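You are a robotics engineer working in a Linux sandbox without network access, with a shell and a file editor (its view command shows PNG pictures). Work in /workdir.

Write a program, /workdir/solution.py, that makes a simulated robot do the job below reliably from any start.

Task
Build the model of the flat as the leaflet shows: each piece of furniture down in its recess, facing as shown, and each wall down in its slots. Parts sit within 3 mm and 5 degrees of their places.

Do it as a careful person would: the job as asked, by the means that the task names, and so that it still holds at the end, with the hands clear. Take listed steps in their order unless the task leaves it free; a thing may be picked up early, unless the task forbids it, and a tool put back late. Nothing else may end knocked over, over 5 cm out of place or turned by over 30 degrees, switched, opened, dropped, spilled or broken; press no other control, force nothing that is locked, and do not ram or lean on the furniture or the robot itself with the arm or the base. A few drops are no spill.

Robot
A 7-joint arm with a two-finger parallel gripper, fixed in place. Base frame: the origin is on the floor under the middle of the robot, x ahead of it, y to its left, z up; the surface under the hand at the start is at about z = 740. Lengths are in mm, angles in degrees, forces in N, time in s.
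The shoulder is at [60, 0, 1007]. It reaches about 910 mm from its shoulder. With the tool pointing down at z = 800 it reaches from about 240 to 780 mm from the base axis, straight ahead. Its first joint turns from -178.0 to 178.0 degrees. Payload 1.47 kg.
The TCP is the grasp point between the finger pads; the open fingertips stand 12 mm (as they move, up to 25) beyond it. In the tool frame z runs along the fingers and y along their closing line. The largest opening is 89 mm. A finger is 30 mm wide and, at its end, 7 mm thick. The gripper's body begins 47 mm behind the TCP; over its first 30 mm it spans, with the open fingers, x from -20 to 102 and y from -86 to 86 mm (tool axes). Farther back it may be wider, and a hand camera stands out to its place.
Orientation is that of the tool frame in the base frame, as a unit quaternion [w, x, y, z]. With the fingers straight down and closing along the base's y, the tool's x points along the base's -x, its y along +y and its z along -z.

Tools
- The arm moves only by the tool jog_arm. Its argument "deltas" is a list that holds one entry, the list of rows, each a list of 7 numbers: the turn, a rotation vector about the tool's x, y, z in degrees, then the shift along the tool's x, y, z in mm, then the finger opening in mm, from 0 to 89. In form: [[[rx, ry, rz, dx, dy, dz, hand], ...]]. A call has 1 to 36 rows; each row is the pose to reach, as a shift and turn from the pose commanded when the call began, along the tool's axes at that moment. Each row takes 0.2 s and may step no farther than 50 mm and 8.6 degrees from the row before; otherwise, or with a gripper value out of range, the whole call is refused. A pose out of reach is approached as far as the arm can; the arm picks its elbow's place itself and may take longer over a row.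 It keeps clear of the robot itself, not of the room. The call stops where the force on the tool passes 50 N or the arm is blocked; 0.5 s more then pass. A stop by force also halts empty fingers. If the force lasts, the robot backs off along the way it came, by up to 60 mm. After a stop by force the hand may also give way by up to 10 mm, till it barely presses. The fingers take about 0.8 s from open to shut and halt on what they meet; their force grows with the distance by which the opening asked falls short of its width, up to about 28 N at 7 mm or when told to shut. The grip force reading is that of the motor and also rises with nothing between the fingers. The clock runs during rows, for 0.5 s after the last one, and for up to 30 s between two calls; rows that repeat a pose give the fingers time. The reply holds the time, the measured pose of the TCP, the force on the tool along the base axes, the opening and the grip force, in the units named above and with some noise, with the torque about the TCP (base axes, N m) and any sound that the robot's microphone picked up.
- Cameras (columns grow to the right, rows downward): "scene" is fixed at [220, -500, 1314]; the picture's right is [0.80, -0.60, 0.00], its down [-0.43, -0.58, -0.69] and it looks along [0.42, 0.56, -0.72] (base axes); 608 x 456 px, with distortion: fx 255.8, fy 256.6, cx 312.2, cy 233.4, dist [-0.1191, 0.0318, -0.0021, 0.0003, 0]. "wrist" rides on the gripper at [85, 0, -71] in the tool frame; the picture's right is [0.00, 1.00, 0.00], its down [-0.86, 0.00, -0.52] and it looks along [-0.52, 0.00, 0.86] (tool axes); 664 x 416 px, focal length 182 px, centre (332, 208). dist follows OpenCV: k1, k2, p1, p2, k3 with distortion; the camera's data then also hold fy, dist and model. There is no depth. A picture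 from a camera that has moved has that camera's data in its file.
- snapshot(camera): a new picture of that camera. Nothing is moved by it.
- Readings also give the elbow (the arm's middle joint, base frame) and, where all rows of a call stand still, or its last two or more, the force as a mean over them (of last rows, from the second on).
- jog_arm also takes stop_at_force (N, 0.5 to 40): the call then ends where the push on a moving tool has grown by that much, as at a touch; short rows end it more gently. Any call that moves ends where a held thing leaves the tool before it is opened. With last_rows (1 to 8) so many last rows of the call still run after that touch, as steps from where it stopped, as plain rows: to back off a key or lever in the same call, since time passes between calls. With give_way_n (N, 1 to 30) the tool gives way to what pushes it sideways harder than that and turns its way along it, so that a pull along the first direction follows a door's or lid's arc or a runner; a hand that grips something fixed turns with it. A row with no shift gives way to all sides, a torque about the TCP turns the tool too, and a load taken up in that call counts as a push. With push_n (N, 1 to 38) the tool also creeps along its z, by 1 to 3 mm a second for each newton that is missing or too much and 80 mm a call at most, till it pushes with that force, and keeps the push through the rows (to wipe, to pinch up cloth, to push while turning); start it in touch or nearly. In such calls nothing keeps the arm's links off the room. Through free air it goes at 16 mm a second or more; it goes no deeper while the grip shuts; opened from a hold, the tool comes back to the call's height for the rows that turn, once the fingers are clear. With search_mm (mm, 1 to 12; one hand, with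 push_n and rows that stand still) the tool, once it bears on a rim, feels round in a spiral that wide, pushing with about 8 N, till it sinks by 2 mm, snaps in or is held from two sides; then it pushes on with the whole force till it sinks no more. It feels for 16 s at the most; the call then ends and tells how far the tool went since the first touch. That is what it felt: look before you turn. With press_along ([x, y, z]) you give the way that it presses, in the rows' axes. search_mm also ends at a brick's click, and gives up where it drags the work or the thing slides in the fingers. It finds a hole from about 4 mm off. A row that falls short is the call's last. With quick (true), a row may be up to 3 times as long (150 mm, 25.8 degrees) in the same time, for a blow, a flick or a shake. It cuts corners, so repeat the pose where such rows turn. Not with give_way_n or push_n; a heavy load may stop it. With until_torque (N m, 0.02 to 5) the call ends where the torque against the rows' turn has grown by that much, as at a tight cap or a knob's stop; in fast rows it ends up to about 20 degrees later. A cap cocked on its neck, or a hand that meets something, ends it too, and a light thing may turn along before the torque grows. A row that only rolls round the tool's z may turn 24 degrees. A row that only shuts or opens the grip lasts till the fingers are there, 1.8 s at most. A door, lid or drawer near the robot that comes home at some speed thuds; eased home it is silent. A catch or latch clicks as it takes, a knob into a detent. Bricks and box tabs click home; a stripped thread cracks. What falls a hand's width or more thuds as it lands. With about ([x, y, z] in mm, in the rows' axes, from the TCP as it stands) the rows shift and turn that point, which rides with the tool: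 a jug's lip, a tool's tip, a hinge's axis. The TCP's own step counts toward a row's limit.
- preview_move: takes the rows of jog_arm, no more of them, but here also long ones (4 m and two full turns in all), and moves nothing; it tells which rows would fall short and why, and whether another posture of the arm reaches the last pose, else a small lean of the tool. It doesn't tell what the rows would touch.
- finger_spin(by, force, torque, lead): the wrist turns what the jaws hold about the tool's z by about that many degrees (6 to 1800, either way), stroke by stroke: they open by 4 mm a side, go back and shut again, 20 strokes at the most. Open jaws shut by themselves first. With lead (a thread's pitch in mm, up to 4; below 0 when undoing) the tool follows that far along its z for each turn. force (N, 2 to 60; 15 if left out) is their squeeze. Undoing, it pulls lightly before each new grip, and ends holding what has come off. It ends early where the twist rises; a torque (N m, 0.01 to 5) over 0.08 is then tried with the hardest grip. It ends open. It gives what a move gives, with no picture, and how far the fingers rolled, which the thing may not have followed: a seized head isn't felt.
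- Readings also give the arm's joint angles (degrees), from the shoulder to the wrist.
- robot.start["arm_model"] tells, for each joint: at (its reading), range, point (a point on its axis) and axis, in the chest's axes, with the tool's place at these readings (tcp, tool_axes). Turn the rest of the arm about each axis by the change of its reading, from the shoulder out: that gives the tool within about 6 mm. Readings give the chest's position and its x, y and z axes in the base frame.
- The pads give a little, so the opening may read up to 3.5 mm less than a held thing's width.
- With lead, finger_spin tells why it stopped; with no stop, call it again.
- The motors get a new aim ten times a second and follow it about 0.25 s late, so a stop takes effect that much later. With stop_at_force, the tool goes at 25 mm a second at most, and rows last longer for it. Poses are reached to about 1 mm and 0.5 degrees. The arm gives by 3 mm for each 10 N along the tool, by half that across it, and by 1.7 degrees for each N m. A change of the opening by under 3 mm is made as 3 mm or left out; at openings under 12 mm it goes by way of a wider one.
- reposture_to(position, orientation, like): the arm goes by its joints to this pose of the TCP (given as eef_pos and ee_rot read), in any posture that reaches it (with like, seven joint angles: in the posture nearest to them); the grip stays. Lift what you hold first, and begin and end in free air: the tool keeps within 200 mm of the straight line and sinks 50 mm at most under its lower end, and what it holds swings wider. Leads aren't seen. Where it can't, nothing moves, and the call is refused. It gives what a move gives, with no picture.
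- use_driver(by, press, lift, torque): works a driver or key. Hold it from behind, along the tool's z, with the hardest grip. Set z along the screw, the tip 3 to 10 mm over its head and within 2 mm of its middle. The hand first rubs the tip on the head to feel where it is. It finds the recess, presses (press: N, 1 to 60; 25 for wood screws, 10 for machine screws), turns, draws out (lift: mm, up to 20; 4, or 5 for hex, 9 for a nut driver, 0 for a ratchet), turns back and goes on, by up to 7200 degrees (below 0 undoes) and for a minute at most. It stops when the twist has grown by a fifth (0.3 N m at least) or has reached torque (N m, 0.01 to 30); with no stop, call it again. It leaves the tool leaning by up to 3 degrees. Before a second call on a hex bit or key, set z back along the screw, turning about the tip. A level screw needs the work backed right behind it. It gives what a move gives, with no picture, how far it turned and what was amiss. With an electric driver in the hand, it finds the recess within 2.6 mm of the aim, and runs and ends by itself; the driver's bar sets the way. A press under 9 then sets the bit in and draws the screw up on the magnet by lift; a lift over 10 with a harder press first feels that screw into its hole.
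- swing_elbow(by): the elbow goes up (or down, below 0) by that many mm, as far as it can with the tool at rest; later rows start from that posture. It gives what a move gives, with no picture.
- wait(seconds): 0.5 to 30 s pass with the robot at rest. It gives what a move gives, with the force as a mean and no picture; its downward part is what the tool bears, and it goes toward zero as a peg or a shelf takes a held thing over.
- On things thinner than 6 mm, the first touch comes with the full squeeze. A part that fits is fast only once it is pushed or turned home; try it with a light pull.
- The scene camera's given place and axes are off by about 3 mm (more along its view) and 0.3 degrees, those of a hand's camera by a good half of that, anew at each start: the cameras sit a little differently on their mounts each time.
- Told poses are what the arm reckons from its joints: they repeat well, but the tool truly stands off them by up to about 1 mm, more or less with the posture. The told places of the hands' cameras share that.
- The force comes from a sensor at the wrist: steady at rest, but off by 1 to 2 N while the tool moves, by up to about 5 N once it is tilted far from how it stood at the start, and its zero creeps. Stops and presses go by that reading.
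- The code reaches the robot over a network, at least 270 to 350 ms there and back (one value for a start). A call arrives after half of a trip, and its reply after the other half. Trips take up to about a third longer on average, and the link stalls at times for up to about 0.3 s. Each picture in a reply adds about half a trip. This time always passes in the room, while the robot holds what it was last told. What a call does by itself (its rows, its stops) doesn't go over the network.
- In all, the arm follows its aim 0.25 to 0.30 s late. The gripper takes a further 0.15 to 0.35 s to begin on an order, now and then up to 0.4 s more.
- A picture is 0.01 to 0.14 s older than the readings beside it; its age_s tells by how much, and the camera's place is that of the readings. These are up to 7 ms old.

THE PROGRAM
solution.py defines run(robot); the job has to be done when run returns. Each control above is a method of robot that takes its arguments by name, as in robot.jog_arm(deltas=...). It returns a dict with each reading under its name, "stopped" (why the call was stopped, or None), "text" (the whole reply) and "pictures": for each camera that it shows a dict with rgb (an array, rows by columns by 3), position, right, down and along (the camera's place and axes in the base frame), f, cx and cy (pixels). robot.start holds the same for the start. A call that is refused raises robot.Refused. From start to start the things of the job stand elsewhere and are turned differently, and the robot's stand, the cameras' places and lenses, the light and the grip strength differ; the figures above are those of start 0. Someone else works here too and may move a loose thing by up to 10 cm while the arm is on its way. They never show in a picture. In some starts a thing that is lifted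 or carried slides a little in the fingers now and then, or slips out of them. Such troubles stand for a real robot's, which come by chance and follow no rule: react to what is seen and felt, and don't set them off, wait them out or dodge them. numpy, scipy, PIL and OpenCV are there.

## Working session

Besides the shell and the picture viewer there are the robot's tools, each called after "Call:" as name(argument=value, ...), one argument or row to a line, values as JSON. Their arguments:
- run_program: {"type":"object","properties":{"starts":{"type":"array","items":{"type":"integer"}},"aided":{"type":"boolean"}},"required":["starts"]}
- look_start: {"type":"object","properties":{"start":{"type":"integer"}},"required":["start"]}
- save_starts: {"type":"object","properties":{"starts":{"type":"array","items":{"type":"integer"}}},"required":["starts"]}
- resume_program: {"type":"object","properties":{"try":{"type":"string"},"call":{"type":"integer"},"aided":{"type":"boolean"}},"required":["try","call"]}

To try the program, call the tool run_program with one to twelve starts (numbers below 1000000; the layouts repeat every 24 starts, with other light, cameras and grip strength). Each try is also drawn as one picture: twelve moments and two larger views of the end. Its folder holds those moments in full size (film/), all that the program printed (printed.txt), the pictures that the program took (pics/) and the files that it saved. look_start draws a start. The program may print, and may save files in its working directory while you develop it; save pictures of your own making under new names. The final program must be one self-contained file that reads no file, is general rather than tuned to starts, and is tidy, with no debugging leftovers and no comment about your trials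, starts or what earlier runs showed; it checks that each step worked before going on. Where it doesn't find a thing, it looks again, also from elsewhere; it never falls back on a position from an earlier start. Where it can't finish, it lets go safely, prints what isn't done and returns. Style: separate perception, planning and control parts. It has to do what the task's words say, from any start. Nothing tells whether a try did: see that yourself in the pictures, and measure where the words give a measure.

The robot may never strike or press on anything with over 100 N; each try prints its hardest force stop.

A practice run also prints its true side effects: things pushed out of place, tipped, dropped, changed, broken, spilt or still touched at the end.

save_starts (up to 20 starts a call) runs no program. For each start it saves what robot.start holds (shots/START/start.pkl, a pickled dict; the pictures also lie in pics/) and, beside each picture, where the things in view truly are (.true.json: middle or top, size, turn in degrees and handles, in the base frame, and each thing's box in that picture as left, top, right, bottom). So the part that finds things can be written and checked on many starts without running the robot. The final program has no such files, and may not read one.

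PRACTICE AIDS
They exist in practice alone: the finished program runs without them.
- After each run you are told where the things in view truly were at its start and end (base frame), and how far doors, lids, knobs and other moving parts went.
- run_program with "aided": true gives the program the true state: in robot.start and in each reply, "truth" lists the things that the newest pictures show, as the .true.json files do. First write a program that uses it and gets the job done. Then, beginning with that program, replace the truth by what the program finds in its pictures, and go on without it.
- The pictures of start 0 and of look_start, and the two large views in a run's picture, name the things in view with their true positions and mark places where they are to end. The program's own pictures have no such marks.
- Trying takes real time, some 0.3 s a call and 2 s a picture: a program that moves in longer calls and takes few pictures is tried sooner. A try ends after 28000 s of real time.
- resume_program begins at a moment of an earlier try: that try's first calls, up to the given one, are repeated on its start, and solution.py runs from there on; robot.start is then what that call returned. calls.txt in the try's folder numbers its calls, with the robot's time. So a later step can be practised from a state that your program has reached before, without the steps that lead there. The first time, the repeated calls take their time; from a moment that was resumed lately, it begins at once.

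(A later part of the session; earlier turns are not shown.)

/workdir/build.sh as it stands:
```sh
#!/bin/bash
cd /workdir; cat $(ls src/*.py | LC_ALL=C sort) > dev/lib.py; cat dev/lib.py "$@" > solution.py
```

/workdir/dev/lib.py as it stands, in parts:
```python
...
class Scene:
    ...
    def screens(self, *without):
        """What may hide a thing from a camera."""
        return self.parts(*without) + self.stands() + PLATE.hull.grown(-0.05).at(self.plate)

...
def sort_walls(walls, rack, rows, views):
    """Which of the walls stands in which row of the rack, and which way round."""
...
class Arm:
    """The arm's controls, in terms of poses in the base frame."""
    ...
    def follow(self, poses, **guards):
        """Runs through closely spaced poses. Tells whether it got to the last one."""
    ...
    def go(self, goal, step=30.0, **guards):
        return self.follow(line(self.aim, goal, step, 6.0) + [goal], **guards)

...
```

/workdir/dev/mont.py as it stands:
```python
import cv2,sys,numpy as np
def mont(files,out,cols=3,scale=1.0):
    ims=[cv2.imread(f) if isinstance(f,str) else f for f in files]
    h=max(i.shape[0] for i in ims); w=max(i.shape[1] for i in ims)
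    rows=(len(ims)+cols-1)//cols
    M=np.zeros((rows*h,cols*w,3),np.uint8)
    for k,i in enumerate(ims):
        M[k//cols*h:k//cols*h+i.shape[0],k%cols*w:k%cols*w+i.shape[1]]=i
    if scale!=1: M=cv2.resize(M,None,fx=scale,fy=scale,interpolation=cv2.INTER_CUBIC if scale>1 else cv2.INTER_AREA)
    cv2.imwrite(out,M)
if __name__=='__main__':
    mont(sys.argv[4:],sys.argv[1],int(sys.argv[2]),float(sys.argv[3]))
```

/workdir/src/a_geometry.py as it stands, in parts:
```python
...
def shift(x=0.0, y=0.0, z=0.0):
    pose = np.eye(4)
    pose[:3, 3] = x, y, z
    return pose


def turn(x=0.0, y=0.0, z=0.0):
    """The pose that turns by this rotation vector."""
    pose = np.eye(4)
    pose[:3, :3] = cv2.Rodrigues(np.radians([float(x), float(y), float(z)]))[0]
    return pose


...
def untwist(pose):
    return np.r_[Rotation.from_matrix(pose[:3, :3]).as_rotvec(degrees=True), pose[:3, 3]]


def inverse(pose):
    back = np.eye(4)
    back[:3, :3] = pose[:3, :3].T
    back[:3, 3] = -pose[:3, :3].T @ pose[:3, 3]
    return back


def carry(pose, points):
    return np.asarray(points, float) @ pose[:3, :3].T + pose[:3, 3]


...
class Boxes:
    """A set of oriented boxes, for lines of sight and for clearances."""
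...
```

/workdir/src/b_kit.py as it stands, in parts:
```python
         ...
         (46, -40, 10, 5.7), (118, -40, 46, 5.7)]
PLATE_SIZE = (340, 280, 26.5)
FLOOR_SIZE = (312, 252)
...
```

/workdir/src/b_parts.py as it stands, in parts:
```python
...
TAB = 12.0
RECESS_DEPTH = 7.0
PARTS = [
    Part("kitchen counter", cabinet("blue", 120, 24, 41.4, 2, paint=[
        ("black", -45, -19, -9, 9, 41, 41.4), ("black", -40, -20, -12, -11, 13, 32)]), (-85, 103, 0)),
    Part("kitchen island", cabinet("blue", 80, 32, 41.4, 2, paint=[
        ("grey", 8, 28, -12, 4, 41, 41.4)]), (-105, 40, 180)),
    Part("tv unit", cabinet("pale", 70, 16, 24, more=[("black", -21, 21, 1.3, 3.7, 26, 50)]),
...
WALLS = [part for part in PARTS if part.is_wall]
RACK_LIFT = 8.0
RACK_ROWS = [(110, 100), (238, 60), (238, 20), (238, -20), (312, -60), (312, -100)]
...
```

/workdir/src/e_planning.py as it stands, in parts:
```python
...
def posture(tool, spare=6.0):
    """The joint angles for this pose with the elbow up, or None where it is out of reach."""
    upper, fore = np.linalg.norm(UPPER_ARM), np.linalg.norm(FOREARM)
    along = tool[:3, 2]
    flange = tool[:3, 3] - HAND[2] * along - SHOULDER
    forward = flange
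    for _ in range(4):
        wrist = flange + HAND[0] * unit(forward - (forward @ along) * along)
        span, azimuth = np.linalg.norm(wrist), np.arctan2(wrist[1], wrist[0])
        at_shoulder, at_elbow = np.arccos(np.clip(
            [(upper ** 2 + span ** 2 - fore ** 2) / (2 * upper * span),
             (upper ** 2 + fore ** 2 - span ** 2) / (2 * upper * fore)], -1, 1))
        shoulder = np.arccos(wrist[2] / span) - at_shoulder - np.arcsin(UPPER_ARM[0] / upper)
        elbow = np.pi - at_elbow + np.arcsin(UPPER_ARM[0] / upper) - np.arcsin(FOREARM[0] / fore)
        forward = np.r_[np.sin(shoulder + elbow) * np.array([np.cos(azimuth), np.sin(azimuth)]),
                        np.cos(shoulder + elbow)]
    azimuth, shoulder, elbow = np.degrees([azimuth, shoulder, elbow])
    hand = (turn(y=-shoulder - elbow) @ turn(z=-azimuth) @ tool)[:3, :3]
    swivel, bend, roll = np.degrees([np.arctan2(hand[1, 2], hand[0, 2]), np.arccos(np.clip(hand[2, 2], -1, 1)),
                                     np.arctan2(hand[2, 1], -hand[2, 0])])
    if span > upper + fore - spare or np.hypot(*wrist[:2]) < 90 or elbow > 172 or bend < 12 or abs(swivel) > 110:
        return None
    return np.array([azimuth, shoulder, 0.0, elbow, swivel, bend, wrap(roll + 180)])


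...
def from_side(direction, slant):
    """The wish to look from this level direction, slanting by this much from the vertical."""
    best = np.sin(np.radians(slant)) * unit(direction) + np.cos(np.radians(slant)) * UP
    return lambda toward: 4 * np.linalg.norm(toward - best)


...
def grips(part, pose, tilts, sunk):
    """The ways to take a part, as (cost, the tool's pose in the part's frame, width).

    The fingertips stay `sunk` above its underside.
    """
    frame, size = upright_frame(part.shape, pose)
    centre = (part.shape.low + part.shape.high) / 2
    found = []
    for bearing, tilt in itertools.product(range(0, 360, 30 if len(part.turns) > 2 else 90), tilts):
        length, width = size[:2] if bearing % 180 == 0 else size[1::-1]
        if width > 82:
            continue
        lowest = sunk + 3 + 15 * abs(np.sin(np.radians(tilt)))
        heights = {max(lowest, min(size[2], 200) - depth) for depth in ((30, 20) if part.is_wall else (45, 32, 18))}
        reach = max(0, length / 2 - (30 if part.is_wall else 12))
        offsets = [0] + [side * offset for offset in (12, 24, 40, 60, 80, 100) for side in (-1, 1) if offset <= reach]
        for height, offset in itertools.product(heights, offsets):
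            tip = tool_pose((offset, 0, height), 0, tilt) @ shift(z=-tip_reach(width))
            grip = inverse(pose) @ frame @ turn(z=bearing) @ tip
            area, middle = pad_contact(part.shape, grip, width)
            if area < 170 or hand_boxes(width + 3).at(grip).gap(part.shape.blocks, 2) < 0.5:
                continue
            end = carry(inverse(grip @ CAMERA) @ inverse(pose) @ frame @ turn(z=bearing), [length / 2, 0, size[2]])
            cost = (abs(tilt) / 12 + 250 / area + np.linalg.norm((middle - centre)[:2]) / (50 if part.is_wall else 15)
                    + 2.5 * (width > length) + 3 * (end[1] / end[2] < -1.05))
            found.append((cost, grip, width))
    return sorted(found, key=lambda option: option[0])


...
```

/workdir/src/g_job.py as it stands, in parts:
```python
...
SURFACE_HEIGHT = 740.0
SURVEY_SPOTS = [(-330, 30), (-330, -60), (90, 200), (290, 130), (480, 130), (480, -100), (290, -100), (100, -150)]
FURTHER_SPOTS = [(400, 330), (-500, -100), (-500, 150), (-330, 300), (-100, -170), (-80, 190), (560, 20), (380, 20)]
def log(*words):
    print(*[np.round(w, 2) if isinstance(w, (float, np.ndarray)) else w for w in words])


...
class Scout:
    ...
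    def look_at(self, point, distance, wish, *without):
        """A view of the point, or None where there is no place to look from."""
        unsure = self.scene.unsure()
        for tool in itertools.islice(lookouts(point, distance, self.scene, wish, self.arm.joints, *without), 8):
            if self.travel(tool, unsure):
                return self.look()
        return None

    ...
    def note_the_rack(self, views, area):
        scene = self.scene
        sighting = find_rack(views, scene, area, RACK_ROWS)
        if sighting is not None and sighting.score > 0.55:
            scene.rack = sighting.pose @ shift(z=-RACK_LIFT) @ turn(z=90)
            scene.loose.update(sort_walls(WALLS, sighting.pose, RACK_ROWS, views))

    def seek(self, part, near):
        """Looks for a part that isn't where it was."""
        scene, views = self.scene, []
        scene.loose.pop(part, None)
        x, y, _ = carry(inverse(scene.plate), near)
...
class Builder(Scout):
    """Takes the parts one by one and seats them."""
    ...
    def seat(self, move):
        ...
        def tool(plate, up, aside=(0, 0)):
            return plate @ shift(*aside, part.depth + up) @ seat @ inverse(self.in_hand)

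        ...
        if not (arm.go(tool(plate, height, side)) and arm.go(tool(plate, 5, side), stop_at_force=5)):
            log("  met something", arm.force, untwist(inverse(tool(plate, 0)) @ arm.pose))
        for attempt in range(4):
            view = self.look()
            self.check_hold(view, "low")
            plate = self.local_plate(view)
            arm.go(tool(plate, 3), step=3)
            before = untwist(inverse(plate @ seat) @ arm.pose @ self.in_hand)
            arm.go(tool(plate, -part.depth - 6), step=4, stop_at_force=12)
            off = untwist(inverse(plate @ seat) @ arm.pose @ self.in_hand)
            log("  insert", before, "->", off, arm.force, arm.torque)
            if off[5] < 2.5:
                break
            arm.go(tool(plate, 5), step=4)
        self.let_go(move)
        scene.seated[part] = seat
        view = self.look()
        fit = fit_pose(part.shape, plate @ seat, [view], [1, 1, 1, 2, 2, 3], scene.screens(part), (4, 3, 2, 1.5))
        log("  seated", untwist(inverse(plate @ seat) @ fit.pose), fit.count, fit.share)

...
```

```bash
cd /workdir; sed 's/  */ /g; s/-0\. /0 /g; s/ 0\. / 0 /g' runs/015_start0/printed.txt | cut -c1-150 | head -175
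```

```text
mount [-0.22 0.15 -0.1 0.72 -1.46 -0.92] 5 felt 767.5 plate [-89.96 517.48 0.4 767.31] leaflet [ -0.11 -82.4 239.42]
found 17
kitchen counter
 sight [-0.07 0.35 0.57 0 ] 0.97 0.97
 sight [ 0.03 -0.08 0.07 -0.01] 0.9 0.97
 grip 24.0 of 24.0 [-0.8 0.7 1.6]
 gripped [-0.1 -0.22 0.01] 84 0.96
 hold ref [0 0.51 0 -0.33 0 0.2 ] 84 1.0 24.0 [-0.8 0.7 1.6]
 hold high [ 0 0.47 0 -0.25 -0.02 0.27] 84 0.99 24.0 [ 0.1 0 -1.4]
 plate [0 0 -0.05 0.15 0.34 0.9 ] 353 0.97
 hold low [ 0 0.56 0 -0.35 -0.03 0.25] 84 0.96 24.0 [ 0.2 -0.1 -1.1]
 plate [-0.01 0 0.06 0.19 0.5 0.7 ] 261 0.84
 insert [ 0.16 -0.01 -0.13 0.26 0.34 9.81] -> [ 0.24 -0.09 -0.13 0.01 0.69 1.31] [ 0.1 -0.5 -0.1] [0.06 0.03 0 ]
 seated [-0.1 0.31 -0.05 -0.1 0.49 1.34] 147 0.9
kitchen island
 sight [ 0.1 0.39 -0.02 0.04] 0.97 0.9
 sight [-0.1 0.22 0.14 -0.01] 0.89 0.87
 grip 32.0 of 32.0 [ 0.4 -0.4 -0.3]
 gripped [0.05 0.36 0.62] 90 0.63
 hold ref [0 1.33 0 -1.35 0 0.32] 90 0.82 32.0 [ 0.4 -0.4 -0.3]
 hold high [0 0.19 0 -0.91 0.01 -0.62] 91 0.89 32.0 [ 0 -0.2 -0.9]
 plate [ 0 0. -0.06 -0.37 0.57 0.94] 335 0.87
 hold low [0 0.35 0.01 -0.96 0.02 -0.44] 91 0.97 32.0 [ 0.3 -0.1 -0.8]
 plate [ 0 0. -0.05 -0.17 0.61 0.93] 281 0.91
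 insert [-0.01 -0.03 -0.09 0.22 0.08 9.61] -> [-0.01 -0.03 -0.09 0.02 0.58 5.11] [ 0.1 0.1 -1.2] [-0.03 0.02 0 ]
 hold low [0 1.46 0 -1.09 0.01 1.03] 90 0.78 32.0 [ 0.3 0 -1.1]
 plate [ 0 0. -0.11 -0.25 0.67 0.81] 287 0.87
 insert [0 -0.03 -0.03 0.08 0.26 10.63] -> [0 -0.03 0.05 0.18 0.46 -0.07] [-0.8 -0.3 0.7] [-0.05 0.02 0.04]
 seated [ 0.08 -0.17 -0.14 -0.65 0.86 0.73] 126 0.9
tv unit
 sight [0.02 0.68 0.64 0 ] 0.67 0.86
 sight [-0.39 0.09 0.13 -0.02] 0.78 0.86
 grip 16.0 of 16.0 [0. 0.1 0.1]
 gripped [-1.17 -0.26 -0.06] 99 0.68
 hold ref [ 0 -0.41 0 -0.1 -0.01 -0.6 ] 99 0.69 16.0 [0. 0.1 0.1]
 hold high [ 0.03 0.66 0 -0.73 0 -1.1 ] 99 0.69 16.0 [ 0.4 -0.4 -0.5]
 plate [0 0 -0.13 -0.31 0.59 0.33] 419 0.91
 hold low [ 0.01 0.66 0 -0.92 0 -1.48] 99 0.72 16.0 [ 0.1 -0.3 -0.5]
 plate [0 0 -0.11 -0.11 0.54 0.17] 323 0.88
 insert [ 0.01 -0.04 0.05 0.28 0.34 9.68] -> [ 0.01 -0.04 0.05 -0.72 0.34 5.18] [ 0.1 -0.3 -0.5] [0.04 0.03 0.01]
 hold low [-0.03 -2.82 0 -0.86 0.03 -1.14] 100 0.66 16.0 [ 0.1 -0.1 -0.5]
 plate [0 0 -0.13 -0.13 0.54 0.26] 323 0.88
 insert [ 0.01 -0.04 0.07 -0.18 0.39 10.59] -> [-0.21 -0.62 -0.05 0.28 0.55 2.89] [ 0.2 -0.4 0.1] [0.05 0.05 0 ]
 hold low [-0.03 -3.59 0 -0.4 0.02 -0.57] 100 0.67 16.0 [ 0.3 -0.2 -0.5]
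 plate [-0.01 0 -0.16 -0.05 0.57 0.52] 330 0.88
 insert [-0.21 -0.62 -0.02 -0.1 0.9 10.04] -> [-0.21 -0.62 -0.02 0.3 0.8 2.84] [-0.6 -0.8 0.9] [0. 0.02 0 ]
 hold low [ 0.02 -3.88 0 -0.19 -0.01 -0.36] 97 0.61 16.0 [ 0.1 -0.2 -0.6]
 plate [-0.01 0 -0.05 -0.09 0.67 0.38] 325 0.84
 insert [-0.21 -0.62 -0.13 0.34 0.6 9.57] -> [-0.21 -0.62 -0.13 0.94 0.4 2.87] [-0.3 -0.6 0.6] [0.04 0.02 0.01]
 seated [-1.41 -0.15 -0.11 -0.83 -0.41 0.66] 126 0.79
coffee table
 sight [0 1.09 0.11 0.01] 0.97 0.96
 sight [ 0 0.14 0.36 -0.02] 0.81 0.93
 grip 27.5 of 28.0 [0.3 0 0.1]
 gripped [0. 0.37 0.19] 26 0.88
 hold ref [0 -0.25 0 -0.82 0 -0.98] 26 0.96 27.5 [0.3 0 0.1]
 hold high [0 -0.41 0 -0.44 0.01 -0.74] 26 0.96 27.5 [ 0.3 -0.2 0 ]
 plate [0 0 -0.01 0.25 0.38 -0.13] 673 0.69
 hold low [0 -0.36 0 -0.65 0 -0.96] 26 0.96 27.5 [ 0.4 -0.3 0.1]
 plate [0 0 0.04 0.35 0.45 0.17] 481 0.65
 insert [-0.08 -0.12 0.08 -0.07 -0.06 10.35] -> [-0.08 -0.12 0.08 -0.07 0.34 1.35] [ 0.1 -0.4 0.5] [ 0.06 0.04 -0.01]
 seated [-0.02 0.15 0 -0.06 0.63 1.07] 29 0.83
sofa
 sight [-0.03 0.32 -0.44 0 ] 0.83 0.87
 sight [ 0.08 0.28 -0.41 0.08] 0.68 0.8
 grip 33.9 of 34.0 [ 0.6 -0.2 0.2]
 gripped [-0.4 0.36 -0.38] 175 0.66
 hold ref [ 0.01 -0.51 0.01 0.69 -0.03 -0.45] 175 0.67 33.9 [ 0.6 -0.2 0.2]
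 hold high [ 0 -0.61 0 0.58 -0.01 -0.21] 175 0.74 33.9 [ 0.5 -0.3 -0.4]
 plate [0 0 0.09 -0.59 0.01 0.25] 518 0.78
 hold low [ 0.01 -0.59 0 0.49 -0.02 -0.14] 174 0.78 33.9 [ 0.4 -0.3 -0.4]
 plate [0 0 0.11 -0.51 0.34 0.22] 437 0.76
 insert [0.04 0.2 0 0.47 0.15 9.91] -> [ 0.04 0.09 0 0.24 -0.35 0.91] [-0.2 -0.3 0.9] [0.1 0.01 0 ]
 seated [ 0.08 -0.59 0.37 0.82 -0.04 1.48] 197 0.76
desk
 sight [-0.58 0.34 -0.22 0.01] 0.94 0.69
 sight [-0.1 0.25 0.17 -0.01] 0.89 0.65
 grip 22.1 of 22.0 [ 0.6 -0.3 0 ]
 gripped [-0.02 0.61 0.69] 50 0.68
 hold ref [0 -0.22 0 0.14 0 0.01] 50 0.68 22.1 [ 0.6 -0.3 0 ]
 hold high [-0.01 0.27 0.01 -1.04 0.04 -0.74] 75 0.83 22.1 [ 0.6 -0.3 -0.3]
 plate [-0.01 0 0. -0.03 0.7 0.54] 642 0.81
 hold low [-0.01 0.25 0.01 -1.05 0.04 -0.73] 75 0.83 22.1 [ 0.7 -0.3 0.1]
 plate [-0.01 0 -0.05 0.07 0.58 0.67] 531 0.84
 insert [ 0.03 -0.08 -0.15 -0.02 -0.07 9.6 ] -> [ 0.03 -0.08 -0.15 -0.02 0.03 1. ] [ 0.4 -0.3 0.5] [ 0.02 0.12 -0.01]
 seated [-0.14 -0.08 -0.07 -0.63 0.26 0.89] 90 0.87
washstand
 handles {-1: 0.03, 1: 0.04}
 sight [0 0.24 0 0.01] 0.78 0.91
 sight [ 0.15 -0.03 -0.11 0 ] 0.95 0.81
 grip 19.8 of 20.0 [ 0.9 -0.5 0.1]
 gripped [-0.03 0.14 0.2 ] 64 0.64
 hold ref [0 -0.12 0 0.03 0 -0.14] 64 0.61 19.8 [ 0.9 -0.5 0.1]
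 hold high [0 0.43 0 -0.44 0.01 -0.23] 64 0.91 19.8 [ 0.8 -0.4 -0.2]
 plate [0 0 -0.09 -0.24 -0.13 0.09] 859 0.77
 hold low [0 -1.71 0 1.12 0.01 0.22] 66 0.8 19.8 [ 0.8 -0.7 -0.3]
 plate [0 0 -0.07 0.03 -0.18 -0.02] 620 0.72
 insert [-0.02 0 -0.05 0.25 0.2 9.57] -> [-0.02 -0.16 -0.05 -0.22 -0.1 1.5 ] [ 0.1 -0.5 1.1] [0.06 0.11 0.06]
 seated [-0.03 -0.19 -0.16 -0.75 0.19 1.06] 76 0.89
bathtub
 sight [ 0.03 0.19 -0.22 0.01] 0.91 0.86
 sight [-0.06 -0.19 -0.12 -0.02] 0.76 0.94
 grip 30.1 of 30.0 [ 0.8 -0.7 0.1]
 gripped [ 0.09 0.04 -0.09] 152 0.83
 hold ref [0 0 0 -0.04 0 0.04] 152 0.82 30.1 [ 0.8 -0.7 0.1]
 hold high [0 0.28 0 -0.65 0.01 0.54] 152 0.86 30.1 [ 0.7 -0.3 -0.3]
 plate [0 0 0.03 -0.55 0.13 0.29] 523 0.67
 hold low [0 0.21 0 -0.56 0.03 0.48] 152 0.85 30.1 [ 0.8 -0.4 -0.4]
 plate [ 0 0. 0.14 -0.53 -0.08 0.15] 445 0.66
 insert [ 0.12 0.09 -0.15 -0.12 -0.36 10.2 ] -> [ 0.12 0.09 -0.15 -0.42 -0.06 1. ] [ 0.6 -0.3 0.1] [0.04 0.12 0 ]
 seated [ 0.07 0.29 -0.05 -0.54 -0.22 1.01] 174 0.75
bed
 sight [-0.16 -0.05 -0.46 0.02] 0.85 0.91
 sight [-0.21 -0.14 0.11 -0.1 ] 0.93 0.78
 grip 46.1 of 46.0 [ 0.5 -0.1 -0.3]
 gripped [-0.01 0.15 -0.33] 125 0.86
 hold ref [ 0.03 0 0 0 -0.07 -0.13] 125 0.86 46.1 [ 0.5 -0.1 -0.3]
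 hold high [ 0.07 0 -0.01 0.01 0.03 -0.01] 125 0.74 46.1 [ 0.5 -0.3 -0.9]
 plate [0 0 0.14 -0.77 0.79 1.9 ] 730 0.78
 hold low [ 0.07 0 0 0.01 0.05 0.02] 125 0.76 46.1 [ 0.6 -0.3 -1. ]
 plate [0 0 0.04 -0.16 0.37 0.64] 448 0.61
 insert [-0.07 -0.08 -0.14 -0.1 -0.32 9.85] -> [ 0.39 -0.08 0.1 0.2 0.04 4.35] [ 0.6 -0.2 -0.9] [ 0.04 0.09 -0.02]
 hold low [-0.02 0 0 0.01 -1.49 -1.97] 126 0.47 46.1 [ 0.4 -0.1 -1. ]
 plate [0 0 0.01 -0.41 0.33 0.29] 443 0.63
 insert [-0.3 -0.2 0.13 0.47 0.25 9.91] -> [-0.41 -0.08 0.01 0.3 -0.12 2.01] [ 0.6 -0.3 -1.1] [ 0.05 0.1 -0.02]
 seated [ 0.23 0.09 -0.16 -0.14 -0.48 1.29] 182 0.79
wardrobe
 handles {-1: 0.15, 1: 0.33}
 sight [ 0.19 -0.04 -0.09 -0.02] 0.75 0.84
 sight [-0.33 0.17 -0.23 -0.05] 0.94 0.84
 grip 24.0 of 24.0 [ 0.7 -0.3 -0.3]
 gripped [-0.22 -0.04 1.02] 83 0.92
 hold ref [-0.01 0.03 0 -0.36 0 -0.52] 83 0.94 24.0 [ 0.7 -0.3 -0.3]
 hold high [-0.01 0.3 0 -0.51 0 -0.46] 83 0.93 24.0 [ 0.6 -0.3 -1.2]
 plate [0 0 -0.01 -0.17 -0.48 1.06] 965 0.73
 hold low [-0.01 -1.66 0 1.65 0.01 -0.07] 83 0.82 24.0 [ 0.3 -0.4 -1. ]
 plate [0 0 -0.06 0.1 -0.38 0.96] 907 0.66
 insert [ 0.07 0.08 -0.17 0.09 0.2 9.78] -> [ 0.07 0.08 -0.17 -0.51 -0.4 0.18] [ 0.4 -0.6 0.1] [0.11 0.07 0.02]
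 seated [ 0.12 0.01 0.11 -0.12 -0.29 0.21] 98 0.89
larder
 handles {-1: 0.01, 1: 0.14}
 sight [-0.02 -0.25 0.22 -0.04] 0.96 0.67
 sight [-0.06 0.18 0.12 -0.14] 0.91 0.62
 grip 70.1 of 70.0 [ 0.5 -0.1 -0.4]
 gripped [ 0.31 -0.69 0.28] 78 0.68
 hold ref [-0.58 0 0 0 -0.69 0.27] 78 0.91 70.1 [ 0.5 -0.1 -0.4]
 hold high [-0.24 -0.01 -0.01 0.01 -0.17 0.23] 78 0.99 70.1 [ 0.3 -0.2 -1.3]
 plate [ 0 0. -0.04 0.09 0.35 0.94] 904 0.74
 hold low [-0.42 0 -0.01 0.01 -0.4 0.32] 78 0.99 70.1 [ 0.5 -0.4 -1.4]
 plate [ 0 0 -0.16 0.13 0.66 1.29] 773 0.68
 insert [-0.07 0.16 0.25 0.2 -0.11 10.31] -> [ 0.09 -0.01 0.23 -0.34 -0.45 -0.48] [-0.7 0.3 5.7] [ 0 0.28 -0.05]
 seated [-0.06 -0.13 -0.09 -0.14 -0.86 -0.54] 112 0.97
long inner wall
 sight [ 0.23 -0.07 0.06 -0.06] 0.87 0.61
 sight [ 0.04 0.01 -0.38 -0.05] 0.91 0.54
 grip 6.1 of 6.0 [ 0.6 0.1 -0.5]
 gripped [ 0.08 0 -0.25] 133 0.79
 hold ref [ 0 0.81 0.01 0.35 0 -2.19] 135 0.8 6.1 [ 0.6 0.1 -0.5]
 hold high [-0.02 0.94 0.02 0.11 0.04 -1.21] 133 0.71 6.1 [ 0.6 0 -1.3]
 plate [ 0 0. -0.16 -0.24 -0.07 1.21] 1187 0.83
 hold low [-0.01 1.77 0.02 0 0.02 -1.44] 133 0.74 6.1 [ 0.5 -0.3 -1.3]
 plate [ 0 0. -0.07 -0.32 0.4 1.54] 1015 0.75
 insert [ 0.05 -0.02 0.08 -0.11 0.24 14.59] -> [ 0.05 -0.13 0.08 0.2 -0.26 11.28] [ 0 0. -0.1] [0.03 0.01 0 ]
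 hold low [-0.01 1.61 0.02 -0.1 0.02 -1.69] 133 0.77 6.1 [ 0.5 -0.2 -1.4]
 plate [ 0 0. -0.11 -0.36 0.24 1.57] 1013 0.76
 insert [ 0.04 -0.02 0.12 0.18 -0.6 15.46] -> [ 0.04 -0.13 0.12 0.89 -0.3 10.94] [ 0.3 0 -0.1] [ 0.01 -0.05 0.01]
 hold low [-0.01 1.39 0.02 -0.69 0.02 -2.07] 133 0.76 6.1 [ 0.4 -0.4 -1.4]
 plate [ 0 0. -0.1 -0.17 0.37 1.47] 1012 0.76
 insert [ 0.05 -0.02 0.11 0.24 -0.41 15.76] -> [-0.07 -0.13 0.1 1.25 0.08 11.44] [-0.2 -0.4 0.6] [ 0.01 0 -0.01]
 hold low [-0.01 1.78 0.02 0 0.02 -1.76] 133 0.77 6.1 [ 0.3 -0.3 -1.3]
 plate [ 0 0. -0.09 -0.23 0.36 1.52] 1011 0.75
 insert [ 0.05 -0.02 0.1 0.55 -0.27 14.21] -> [-0.07 -0.47 0.09 2.18 0.03 11.25] [ 0.1 -0.1 -0.2] [0. 0.02 0 ]
 seated [-0.14 0.03 0.24 -0.02 0.31 -1.95] 352 0.81
short inner wall
 sight [ 0.23 1.45 -0.38 -0.01] 0.55 0.72
```

View /workdir/runs/015_start0/film.png

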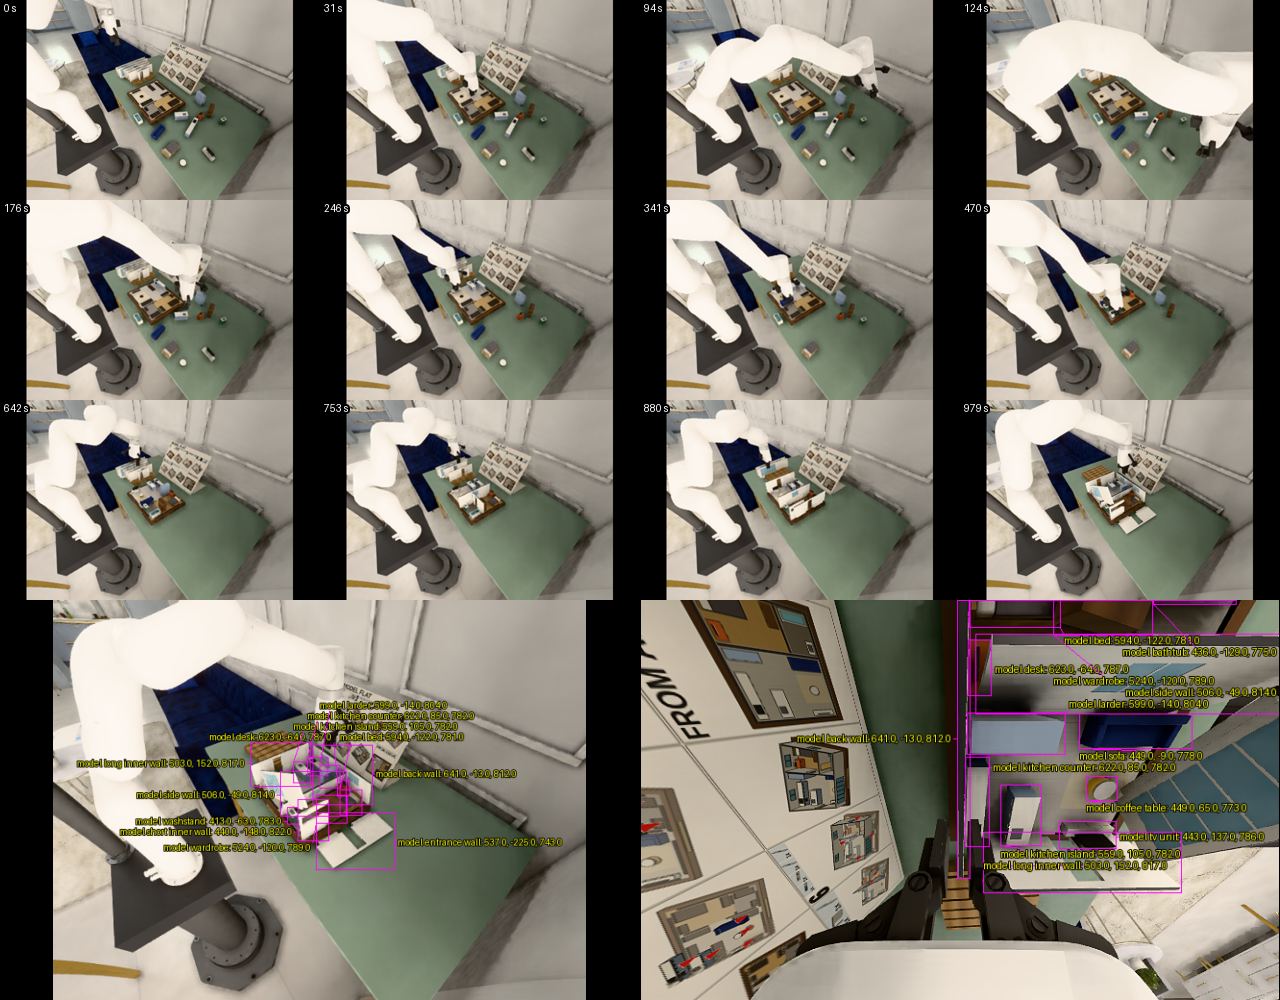

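```bash
cd /workdir; ls runs/015_start0/pics/*wrist.png | wc -l; ls runs/015_start0/pics/*wrist.png | sed -n '1,9p;$p' | xargs -n1 basename | tr '\n' ' '; ls runs/015_start0/film; python - <<'E'
import glob,sys; sys.path.insert(0,'dev')
from mont import mont
f=sorted(glob.glob('runs/015_start0/pics/*wrist.png'))
mont([f[6],f[7],f[-2],f[-1]],'dev/m1.png',2)
E
grep -n "force\|stop" runs/015_start0/calls.txt | head -3; tail -5 runs/015_start0/calls.txt | cut -c1-300
```

```text
153
000_wrist.png 005_wrist.png 008_wrist.png 011_wrist.png 014_wrist.png 018_wrist.png 029_wrist.png 031_wrist.png 035_wrist.png 651_wrist.png 00_0s.png
01_31s.png
02_94s.png
03_124s.png
04_176s.png
05_246s.png
06_341s.png
07_470s.png
08_642s.png
09_753s.png
10_880s.png
11_979s.png
594 972.6 s jog_arm
595 974.4 s jog_arm
596 976.3 s jog_arm
597 978.4 s jog_arm
598 978.6 s snapshot
```

View /workdir/dev/m1.png

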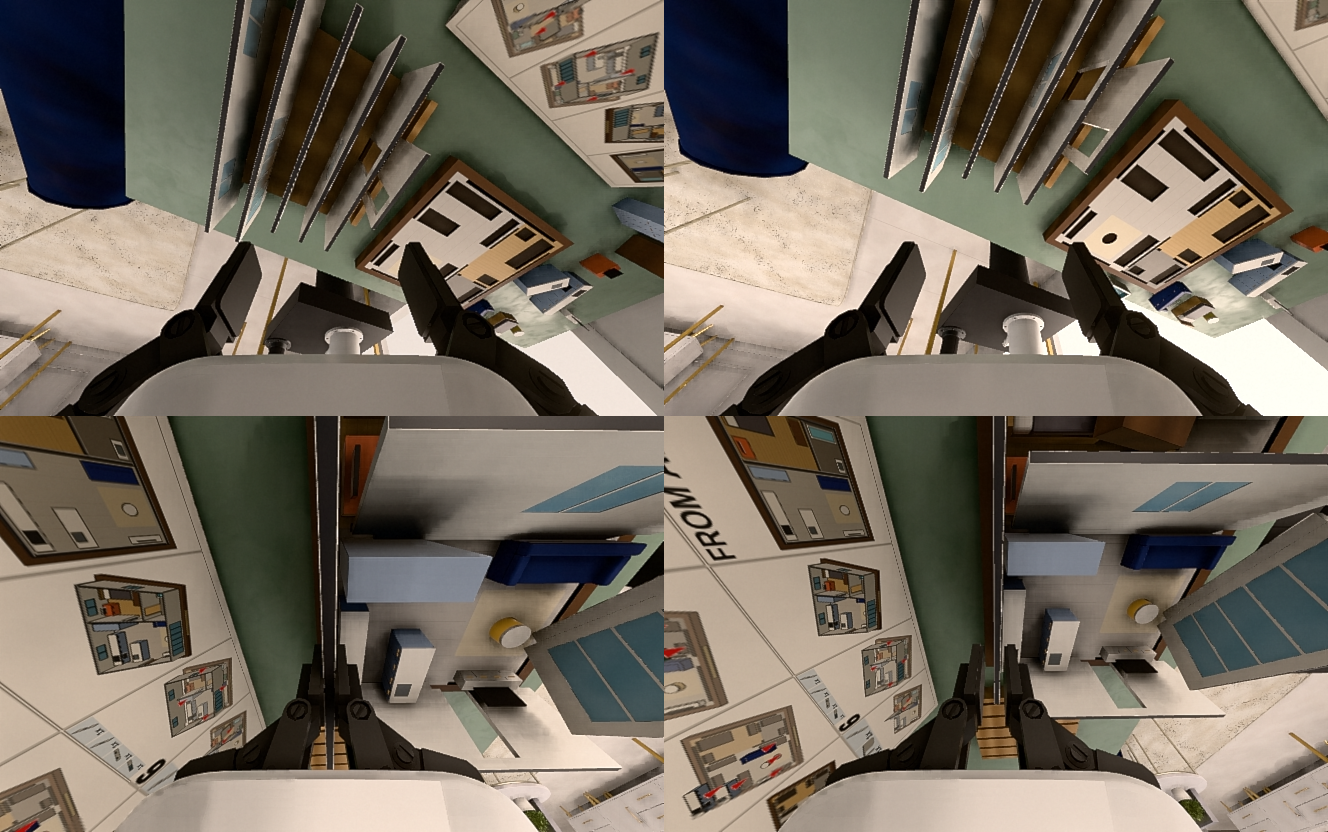

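```bash
cd /workdir; python - <<'E'
def sub(f,*pairs):
    s=open(f).read()
    for a,b in zip(pairs[::2],pairs[1::2]):
        assert a in s,(f,a); s=s.replace(a,b)
    open(f,'w').write(s)
sub('src/e_planning.py','3 * (end[1] / end[2] < -1.05)','3 * (end[1] < -1.0 * end[2])')
sub('src/b_kit.py','(340, 280, 26.5)','(340, 280, 27.3)')
sub('src/b_parts.py','RECESS_DEPTH = 7.0','RECESS_DEPTH = 6.3')
sub('src/g_job.py','''            scene.rack = sighting.pose @ shift(z=-RACK_LIFT) @ turn(z=90)
            scene.loose.update(sort_walls(WALLS, sighting.pose, RACK_ROWS, views))
''','''            rack = sighting.pose
            scene.rack = rack @ shift(z=-RACK_LIFT) @ turn(z=90)
            sides = [self.look_at(carry(rack, [0, 30 * side, 100]), 220, from_side(side * rack[:3, 1], 25))
                     for side in (1, -1)]
            scene.loose.update(sort_walls(WALLS, rack, RACK_ROWS, views + [view for view in sides if view]))
            log("walls", [(p.name[:5], *np.round(untwist(inverse(rack) @ scene.loose[p])[[2, 4]]).tolist()) for p in WALLS])
''','(-330, 30), (-330, -60), (90, 200)','(-330, 0), (90, 200)',
'''            arm.go(tool(plate, -part.depth - 6), step=4, stop_at_force=12)
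''','''            arm.go(tool(plate, -part.depth - 4), step=1.2, stop_at_force=5)
''','''            if off[5] < 2.5:
                break
''','''            if off[5] > 1.5 or part.is_wall:
                arm.follow([arm.aim] * 3, push_n=12, search_mm=3, press_along=(-arm.aim[2, :3]).tolist())
                off = untwist(inverse(plate @ seat) @ arm.pose @ self.in_hand)
                log("  search", off, arm.force, arm.torque, arm.text.split("\\n")[-1][:300])
                arm.aim = arm.pose
            if off[5] < 1.5:
                break
''','range(4):\n            view','range(2):\n            view')
E
cat > dev/sub.py <<'E'
def sub(f,*pairs):
    s=open(f).read()
    for a,b in zip(pairs[::2],pairs[1::2]):
        assert s.count(a)>=1,(f,a); s=s.replace(a,b)
    open(f,'w').write(s)
E
cat > dev/x_rec.py <<'E'


# ---- development recorder
import pickle, sys as _sys, traceback
_REC = dict(views=[], fits=[])
_fit_pose, _look, _run = fit_pose, Arm.look, run
_names = {id(p.shape): p.name for p in PARTS}
def _look2(self, camera="wrist"):
    v = _look(self, camera)
    if camera == "wrist":
        v.index = len(_REC["views"]); _REC["views"].append(dict(told=v.told, opening=self.opening, mount=self.mount, focal=v.focal, centre=v.centre))
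    return v
def fit_pose(shape, pose, views, slack, screens=Boxes(), *a, **k):
    f = _fit_pose(shape, pose, views, slack, screens, *a, **k)
    names = [fr.name for fr in traceback.extract_stack()][-5:-1]
    if "spot" not in names and "examine_both_ways" not in names:
        _REC["fits"].append(dict(name=_names.get(id(shape), type(shape).__name__), by=names, views=[getattr(v, "index", None) for v in views], pose=pose, out=f.pose, share=f.share, screens=(screens.axes, screens.centres, screens.halves)))
    return f
Arm.look = _look2
def run(robot):
    try:
        _run(robot)
    finally:
        pickle.dump(_REC, open("rec.pkl", "wb"))
E
cat > dev/x_walls.py <<'E'

_install = Builder.install
def _inst(self, part):
    if part.is_wall: _install(self, part)
Builder.install = _inst
E
./build.sh dev/x_rec.py dev/x_walls.py; python -c "import solution"
```

```text
(no output)
```

Call:
run_program(
  starts=[0],
)

```text
start 0: the program crashed; ended at 659 s after 378 calls; force stops 0; side effects: none; picture: runs/016_start0/film.png
truly, at the start (base frame, mm): model sofa middle [384.0, -235.0, 757.0], turned 16.0 degrees; model coffee table middle [380.0, -438.0, 751.0], turned 80.0 degrees; model tv unit middle [509.0, -488.0, 765.0], turned -95.0 degrees; model bed middle [377.0, -352.0, 760.0], turned 98.0 degrees; model bathtub middle [337.0, -87.0, 754.0], turned -92.0 degrees; model washstand middle [735.0, -418.0, 760.0], turned -16.0 degrees; model desk middle [652.0, -309.0, 765.0], turned -7.0 degrees; model kitchen island middle [557.0, -232.0, 761.0], turned -33.0 degrees; model kitchen counter middle [550.0, -329.0, 761.0], turned -161.0 degrees; model larder middle [753.0, -214.0, 783.0], turned -98.0 degrees; model wardrobe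 middle [720.0, -327.0, 781.0], turned 29.0 degrees; model long inner wall middle [580.0, 299.0, 798.0], turned 5.0 degrees; model short inner wall middle [583.0, 259.0, 798.0], turned 5.0 degrees; model entrance wall middle [573.0, 378.0, 798.0], turned 5.0 degrees; model side wall middle [577.0, 338.0, 798.0], turned 5.0 degrees; model back wall middle [567.0, 458.0, 798.0], turned 5.0 degrees
truly, at the end (base frame, mm): model sofa middle [384.0, -235.0, 757.0], turned 16.0 degrees; model coffee table middle [380.0, -438.0, 751.0], turned 80.0 degrees; model tv unit middle [509.0, -488.0, 765.0], turned -95.0 degrees; model bed middle [377.0, -352.0, 760.0], turned 98.0 degrees; model bathtub middle [337.0, -87.0, 754.0], turned -92.0 degrees; model washstand middle [735.0, -418.0, 760.0], turned -16.0 degrees; model desk middle [652.0, -309.0, 765.0], turned -7.0 degrees; model kitchen island middle [557.0, -232.0, 761.0], turned -33.0 degrees; model kitchen counter middle [550.0, -329.0, 761.0], turned -161.0 degrees; model larder middle [753.0, -214.0, 783.0], turned -98.0 degrees; model wardrobe middle [720.0, -327.0, 781.0], turned 29.0 degrees; model long inner wall middle [531.0, -34.0, 817.0], turned -1.0 degrees; model short inner wall middle [495.0, 226.0, 798.0], turned -12.0 degrees; model entrance wall middle [509.0, 153.0, 811.0], turned -180.0 degrees; model side wall middle [500.0, -153.0, 811.0], turned 180.0 degrees; model back wall middle [562.0, 418.0, 798.0], turned -12.0 degrees
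38] 378 0.85
  hold low [-0.05  3.43  0.06  0.84  0.1  -2.83] 128 0.56 6.1 [ 0.3 -0.2 -1.1]
  plate [-0.    0.    0.09 -0.05  0.06  0.26] 372 0.88
  insert [ 0.01 -0.13  0.28  0.76 -0.26 14.59] -> [ 0.02  0.21  0.28  0.13 -0.26 13.24] [ 0.1 -0.6  0.1] [ 0.09  0.05 -0.01]
  search [ 0.48  3.54 -0.06  3.09 -0.39  5.83] [ 0.4 -0.3  1.2] [0.01 0.42 0.02] stopped in row 3: it sank and bears again, or is held from two sides; the commanded pose is now the measured one
  hold low [-0.02  0.31  0.02 -1.88  0.04 -2.92] 116 0.45 6.1 [ 0.5 -0.5 -1.2]
  plate [-0.   -0.    0.03 -0.27  0.18  0.22] 372 0.87
  insert [-0.21  0.21 -0.11 -0.27 -0.41 14.58] -> [-0.21  0.21 -0.11  0.13 -0.31 12.98] [ 0.1 -0.4 -0.2] [ 0.08  0.02 -0.01]
  search [-0.21  3.42  0.12  3.01 -0.41  5.71] [ 0.2 -0.5  1.3] [0.04 0.44 0.01] stopped in row 3: it sank and bears again, or is held from two sides; the commanded pose is now the measured one
  seated [-0.16  0.32  0.13  0.78  0.36 -0.54] 347 0.93
balcony wall
  sight [0.14 0.41 0.29 0.  ] 0.22 0.23
Traceback (most recent call last):
  File "solution.py", line 1689, in run
    _run(robot)
    ~~~~^^^^^^^
  File "solution.py", line 1667, in run
    Builder(Arm(robot)).build()
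    ~~~~~~~~~~~~~~~~~~~~~~~~~^^
  File "solution.py", line 1659, in build
    self.install(part)
    ~~~~~~~~~~~~^^^^^^
  File "solution.py", line 1695, in _inst
    if part.is_wall: _install(self, part)
                     ~~~~~~~~^^^^^^^^^^^^
  File "solution.py", line 1642, in install
    self.pick(move)
    ~~~~~~~~~^^^^^^
  File "solution.py", line 1541, in pick
    self.sight(part, views)
    ~~~~~~~~~~^^^^^^^^^^^^^
  File "solution.py", line 1528, in sight
    self.seek(part, scene.loose[part][:3, 3])
    ~~~~~~~~~^^^^^^^^^^^^^^^^^^^^^^^^^^^^^^^^
  File "solution.py", line 1487, in seek
    spot([part], views, scene, area)
    ~~~~^^^^^^^^^^^^^^^^^^^^^^^^^^^^
  File "solution.py", line 874, in spot
    for pose in search(part.shape, resting(part.shape, way), ground, floor, screens, 4):
                ~~~~~~^^^^^^^^^^^^^^^^^^^^^^^^^^^^^^^^^^^^^^^^^^^^^^^^^^^^^^^^^^^^^^^^^
  File "solution.py", line 745, in search
    best_yaw[match > best] = yaw
             ^^^^^^^^^^^^
ValueError: operands could not be broadcast together with shapes (4,1) (127,127)
```

```bash
cd /workdir; cat > dev/p.sh <<'E'
#!/bin/bash
sed 's/  */ /g; s/-0\. /0 /g; s/-0\.\]/0]/g; s/\([ []\)0\. /\10 /g; s/\[ /[/g; s/ \]/]/g' /workdir/runs/$1/printed.txt | cut -c1-${2:-170}
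E
chmod +x dev/p.sh; dev/p.sh 016_start0 330 | uniq | grep -v "^ plate\|^ grip \|hold ref"
```

```text
mount [-0.23 0.11 -0.11 0.92 -1.83 -0.49] 5 felt 767.0 plate [-89.98 517.48 0.42 766.94] leaflet [-0.1 -82.43 239.16]
walls [('long ', 180.0, 60.0), ('short', 180.0, 100.0), ('side ', 180.0, 20.0), ('entra', 0.0, -20.0), ('balco', 180.0, -60.0), ('back ', 180.0, -100.0)]
found 16
kitchen counter
kitchen island
tv unit
coffee table
sofa
desk
washstand
bathtub
bed
wardrobe
larder
long inner wall
 sight [0.13 0.05 0.37 -0.04] 0.79 0.75
 sight [-0.04 0.07 0.09 -0.06] 0.78 0.7
 gripped [0.35 0.02 -0.35] 115 0.86
 hold high [-0.09 1.11 0.05 -0.07 0.06 -3.11] 120 0.9 6.1 [0.4 0 -0.9]
 hold low [-0.1 0.99 0.05 -0.2 0.07 -3.56] 116 0.99 6.1 [0.2 -0.1 -0.9]
 insert [-0.05 -0.04 0.1 -0.25 0.14 15.37] -> [-0.05 -0.04 0.1 0.65 -0.26 12.67] [-0.1 0.1 -0.2] [-0.02 -0.03 -0.01]
 search [0.3 -0.5 0.79 2. -2.02 12.28] [1.4 1.5 6.7] [0.21 0.12 -0.06] chest axes: [[1.0, 0.0, 0.0001], [0.0, 1.0, 0.0], [-0.0001, 0.0, 1.0]]
 hold low [-0.11 4.45 0.03 -0.09 0.08 -1.86] 122 0.99 6.1 [0.4 0 0.8]
 insert [-0.27 0.54 -0.68 -3.46 -1.41 12.44] -> [-0.27 0.54 -0.68 -3.66 -1.21 12.44] [0 -0.2 0.5] [0.01 -0.13 -0.02]
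 search [-0.16 0.42 0.01 -2.34 -4.6 12.09] [0.5 -0.3 7.7] [0 0.25 0.04] chest axes: [[1.0, 0.0, 0.0001], [0.0, 1.0, 0.0], [-0.0001, 0.0, 1.0]]
 seated [-0.28 0.42 -0.76 0.01 0.61 -3.2] 353 0.91
short inner wall
 sight [0.29 1.3 0.47 -0.01] 0.6 0.68
 sight [-0.41 0.49 -0.13 -0.01] 0.53 0.52
TROUBLE the short inner wall isn't to be found
short inner wall
TROUBLE the short inner wall isn't to be found
short inner wall
TROUBLE the short inner wall isn't to be found
short inner wall
TROUBLE the short inner wall isn't to be found
side wall
 sight [0.37 1.05 0.38 -0.03] 0.87 0.56
 sight [-0.07 -0.01 -0.22 -0.03] 0.81 0.49
 gripped [0.33 -0.07 0.51] 78 0.81
 hold high [0.01 -1.81 0 0. -0.01 -0.74] 81 0.84 6.1 [0.6 -0.4 -1.2]
 hold low [0.01 -1.78 0 -0.02 -0.01 -1.18] 81 0.83 6.1 [0.4 -0.3 -1.1]
 insert [0.18 0.06 0.08 0.28 0.2 14.71] -> [0.29 -0.28 0.08 0.51 0.4 12.36] [0.5 -0.4 0] [0.06 0.22 0]
 search [-0.06 -2. 0.54 1.83 0.88 4.36] [0.5 -0.3 -0.5] [0.06 -0.07 -0.02] stopped in row 3: it sank and bears again, or is held from two sides; the commanded pose is now the measured one
 hold low [0.01 -2.8 0 -0.4 -0.01 -1.52] 81 0.83 6.1 [0.5 -0.2 -1.6]
 insert [0.18 0.06 -0.1 -0.66 0.19 15.14] -> [0.29 -0.51 0.01 0.49 0.64 6.49] [0.5 -0.9 1.] [0.03 0.31 0.05]
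 search [-0.05 -0.63 -0.22 0.7 0.42 2.74] [1.9 -0.4 6.2] [0.05 -0.13 0.36] chest axes: [[1.0, 0.0, 0.0001], [0.0, 1.0, 0.0], [-0.0001, 0.0, 1.0]]
 seated [-0.1 -0.15 -0.14 -0.32 0.23 -1.77] 239 0.85
entrance wall
 sight [0.25 -0.33 -0.17 -0.04] 0.83 0.57
 sight [0.02 -0.86 0.08 -0.05] 0.83 0.46
 gripped [0.23 0.07 0.12] 116 0.79
 hold high [0 0.33 0.01 -0.44 0 -1.67] 116 0.72 6.1 [0.3 -0.5 -1.]
 hold low [-0.05 3.43 0.06 0.84 0.1 -2.83] 128 0.56 6.1 [0.3 -0.2 -1.1]
 insert [0.01 -0.13 0.28 0.76 -0.26 14.59] -> [0.02 0.21 0.28 0.13 -0.26 13.24] [0.1 -0.6 0.1] [0.09 0.05 -0.01]
 search [0.48 3.54 -0.06 3.09 -0.39 5.83] [0.4 -0.3 1.2] [0.01 0.42 0.02] stopped in row 3: it sank and bears again, or is held from two sides; the commanded pose is now the measured one
 hold low [-0.02 0.31 0.02 -1.88 0.04 -2.92] 116 0.45 6.1 [0.5 -0.5 -1.2]
 insert [-0.21 0.21 -0.11 -0.27 -0.41 14.58] -> [-0.21 0.21 -0.11 0.13 -0.31 12.98] [0.1 -0.4 -0.2] [0.08 0.02 -0.01]
 search [-0.21 3.42 0.12 3.01 -0.41 5.71] [0.2 -0.5 1.3] [0.04 0.44 0.01] stopped in row 3: it sank and bears again, or is held from two sides; the commanded pose is now the measured one
 seated [-0.16 0.32 0.13 0.78 0.36 -0.54] 347 0.93
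balcony wall
 sight [0.14 0.41 0.29 0] 0.22 0.23
Traceback (most recent call last):
 File "solution.py", line 1689, in run
 _run(robot)
 ~~~~^^^^^^^
 File "solution.py", line 1667, in run
 Builder(Arm(robot)).build()
 ~~~~~~~~~~~~~~~~~~~~~~~~~^^
 File "solution.py", line 1659, in build
 self.install(part)
 ~~~~~~~~~~~~^^^^^^
 File "solution.py", line 1695, in _inst
 if part.is_wall: _install(self, part)
 ~~~~~~~~^^^^^^^^^^^^
 File "solution.py", line 1642, in install
 self.pick(move)
 ~~~~~~~~~^^^^^^
 File "solution.py", line 1541, in pick
 self.sight(part, views)
 ~~~~~~~~~~^^^^^^^^^^^^^
 File "solution.py", line 1528, in sight
 self.seek(part, scene.loose[part][:3, 3])
 ~~~~~~~~~^^^^^^^^^^^^^^^^^^^^^^^^^^^^^^^^
 File "solution.py", line 1487, in seek
 spot([part], views, scene, area)
 ~~~~^^^^^^^^^^^^^^^^^^^^^^^^^^^^
 File "solution.py", line 874, in spot
 for pose in search(part.shape, resting(part.shape, way), ground, floor, screens, 4):
 ~~~~~~^^^^^^^^^^^^^^^^^^^^^^^^^^^^^^^^^^^^^^^^^^^^^^^^^^^^^^^^^^^^^^^^^
 File "solution.py", line 745, in search
 best_yaw[match > best] = yaw
 ^^^^^^^^^^^^
ValueError: operands could not be broadcast together with shapes (4,1) (127,127) 
```

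```bash
cd /workdir; python - <<'E'
import glob,sys; sys.path.insert(0,'dev')
from mont import mont
f=sorted(glob.glob('runs/016_start0/pics/*wrist.png')); print(len(f),[x[-13:-10] for x in f[-22:]])
mont([f[-1],f[-2],f[-4],f[-5],f[13],f[14]],'dev/m1.png',2)
E
```

```text
110 ['330', '333', '336', '340', '343', '346', '349', '356', '359', '362', '368', '371', '377', '385', '389', '392', '395', '402', '405', '410', '417', '422']
```

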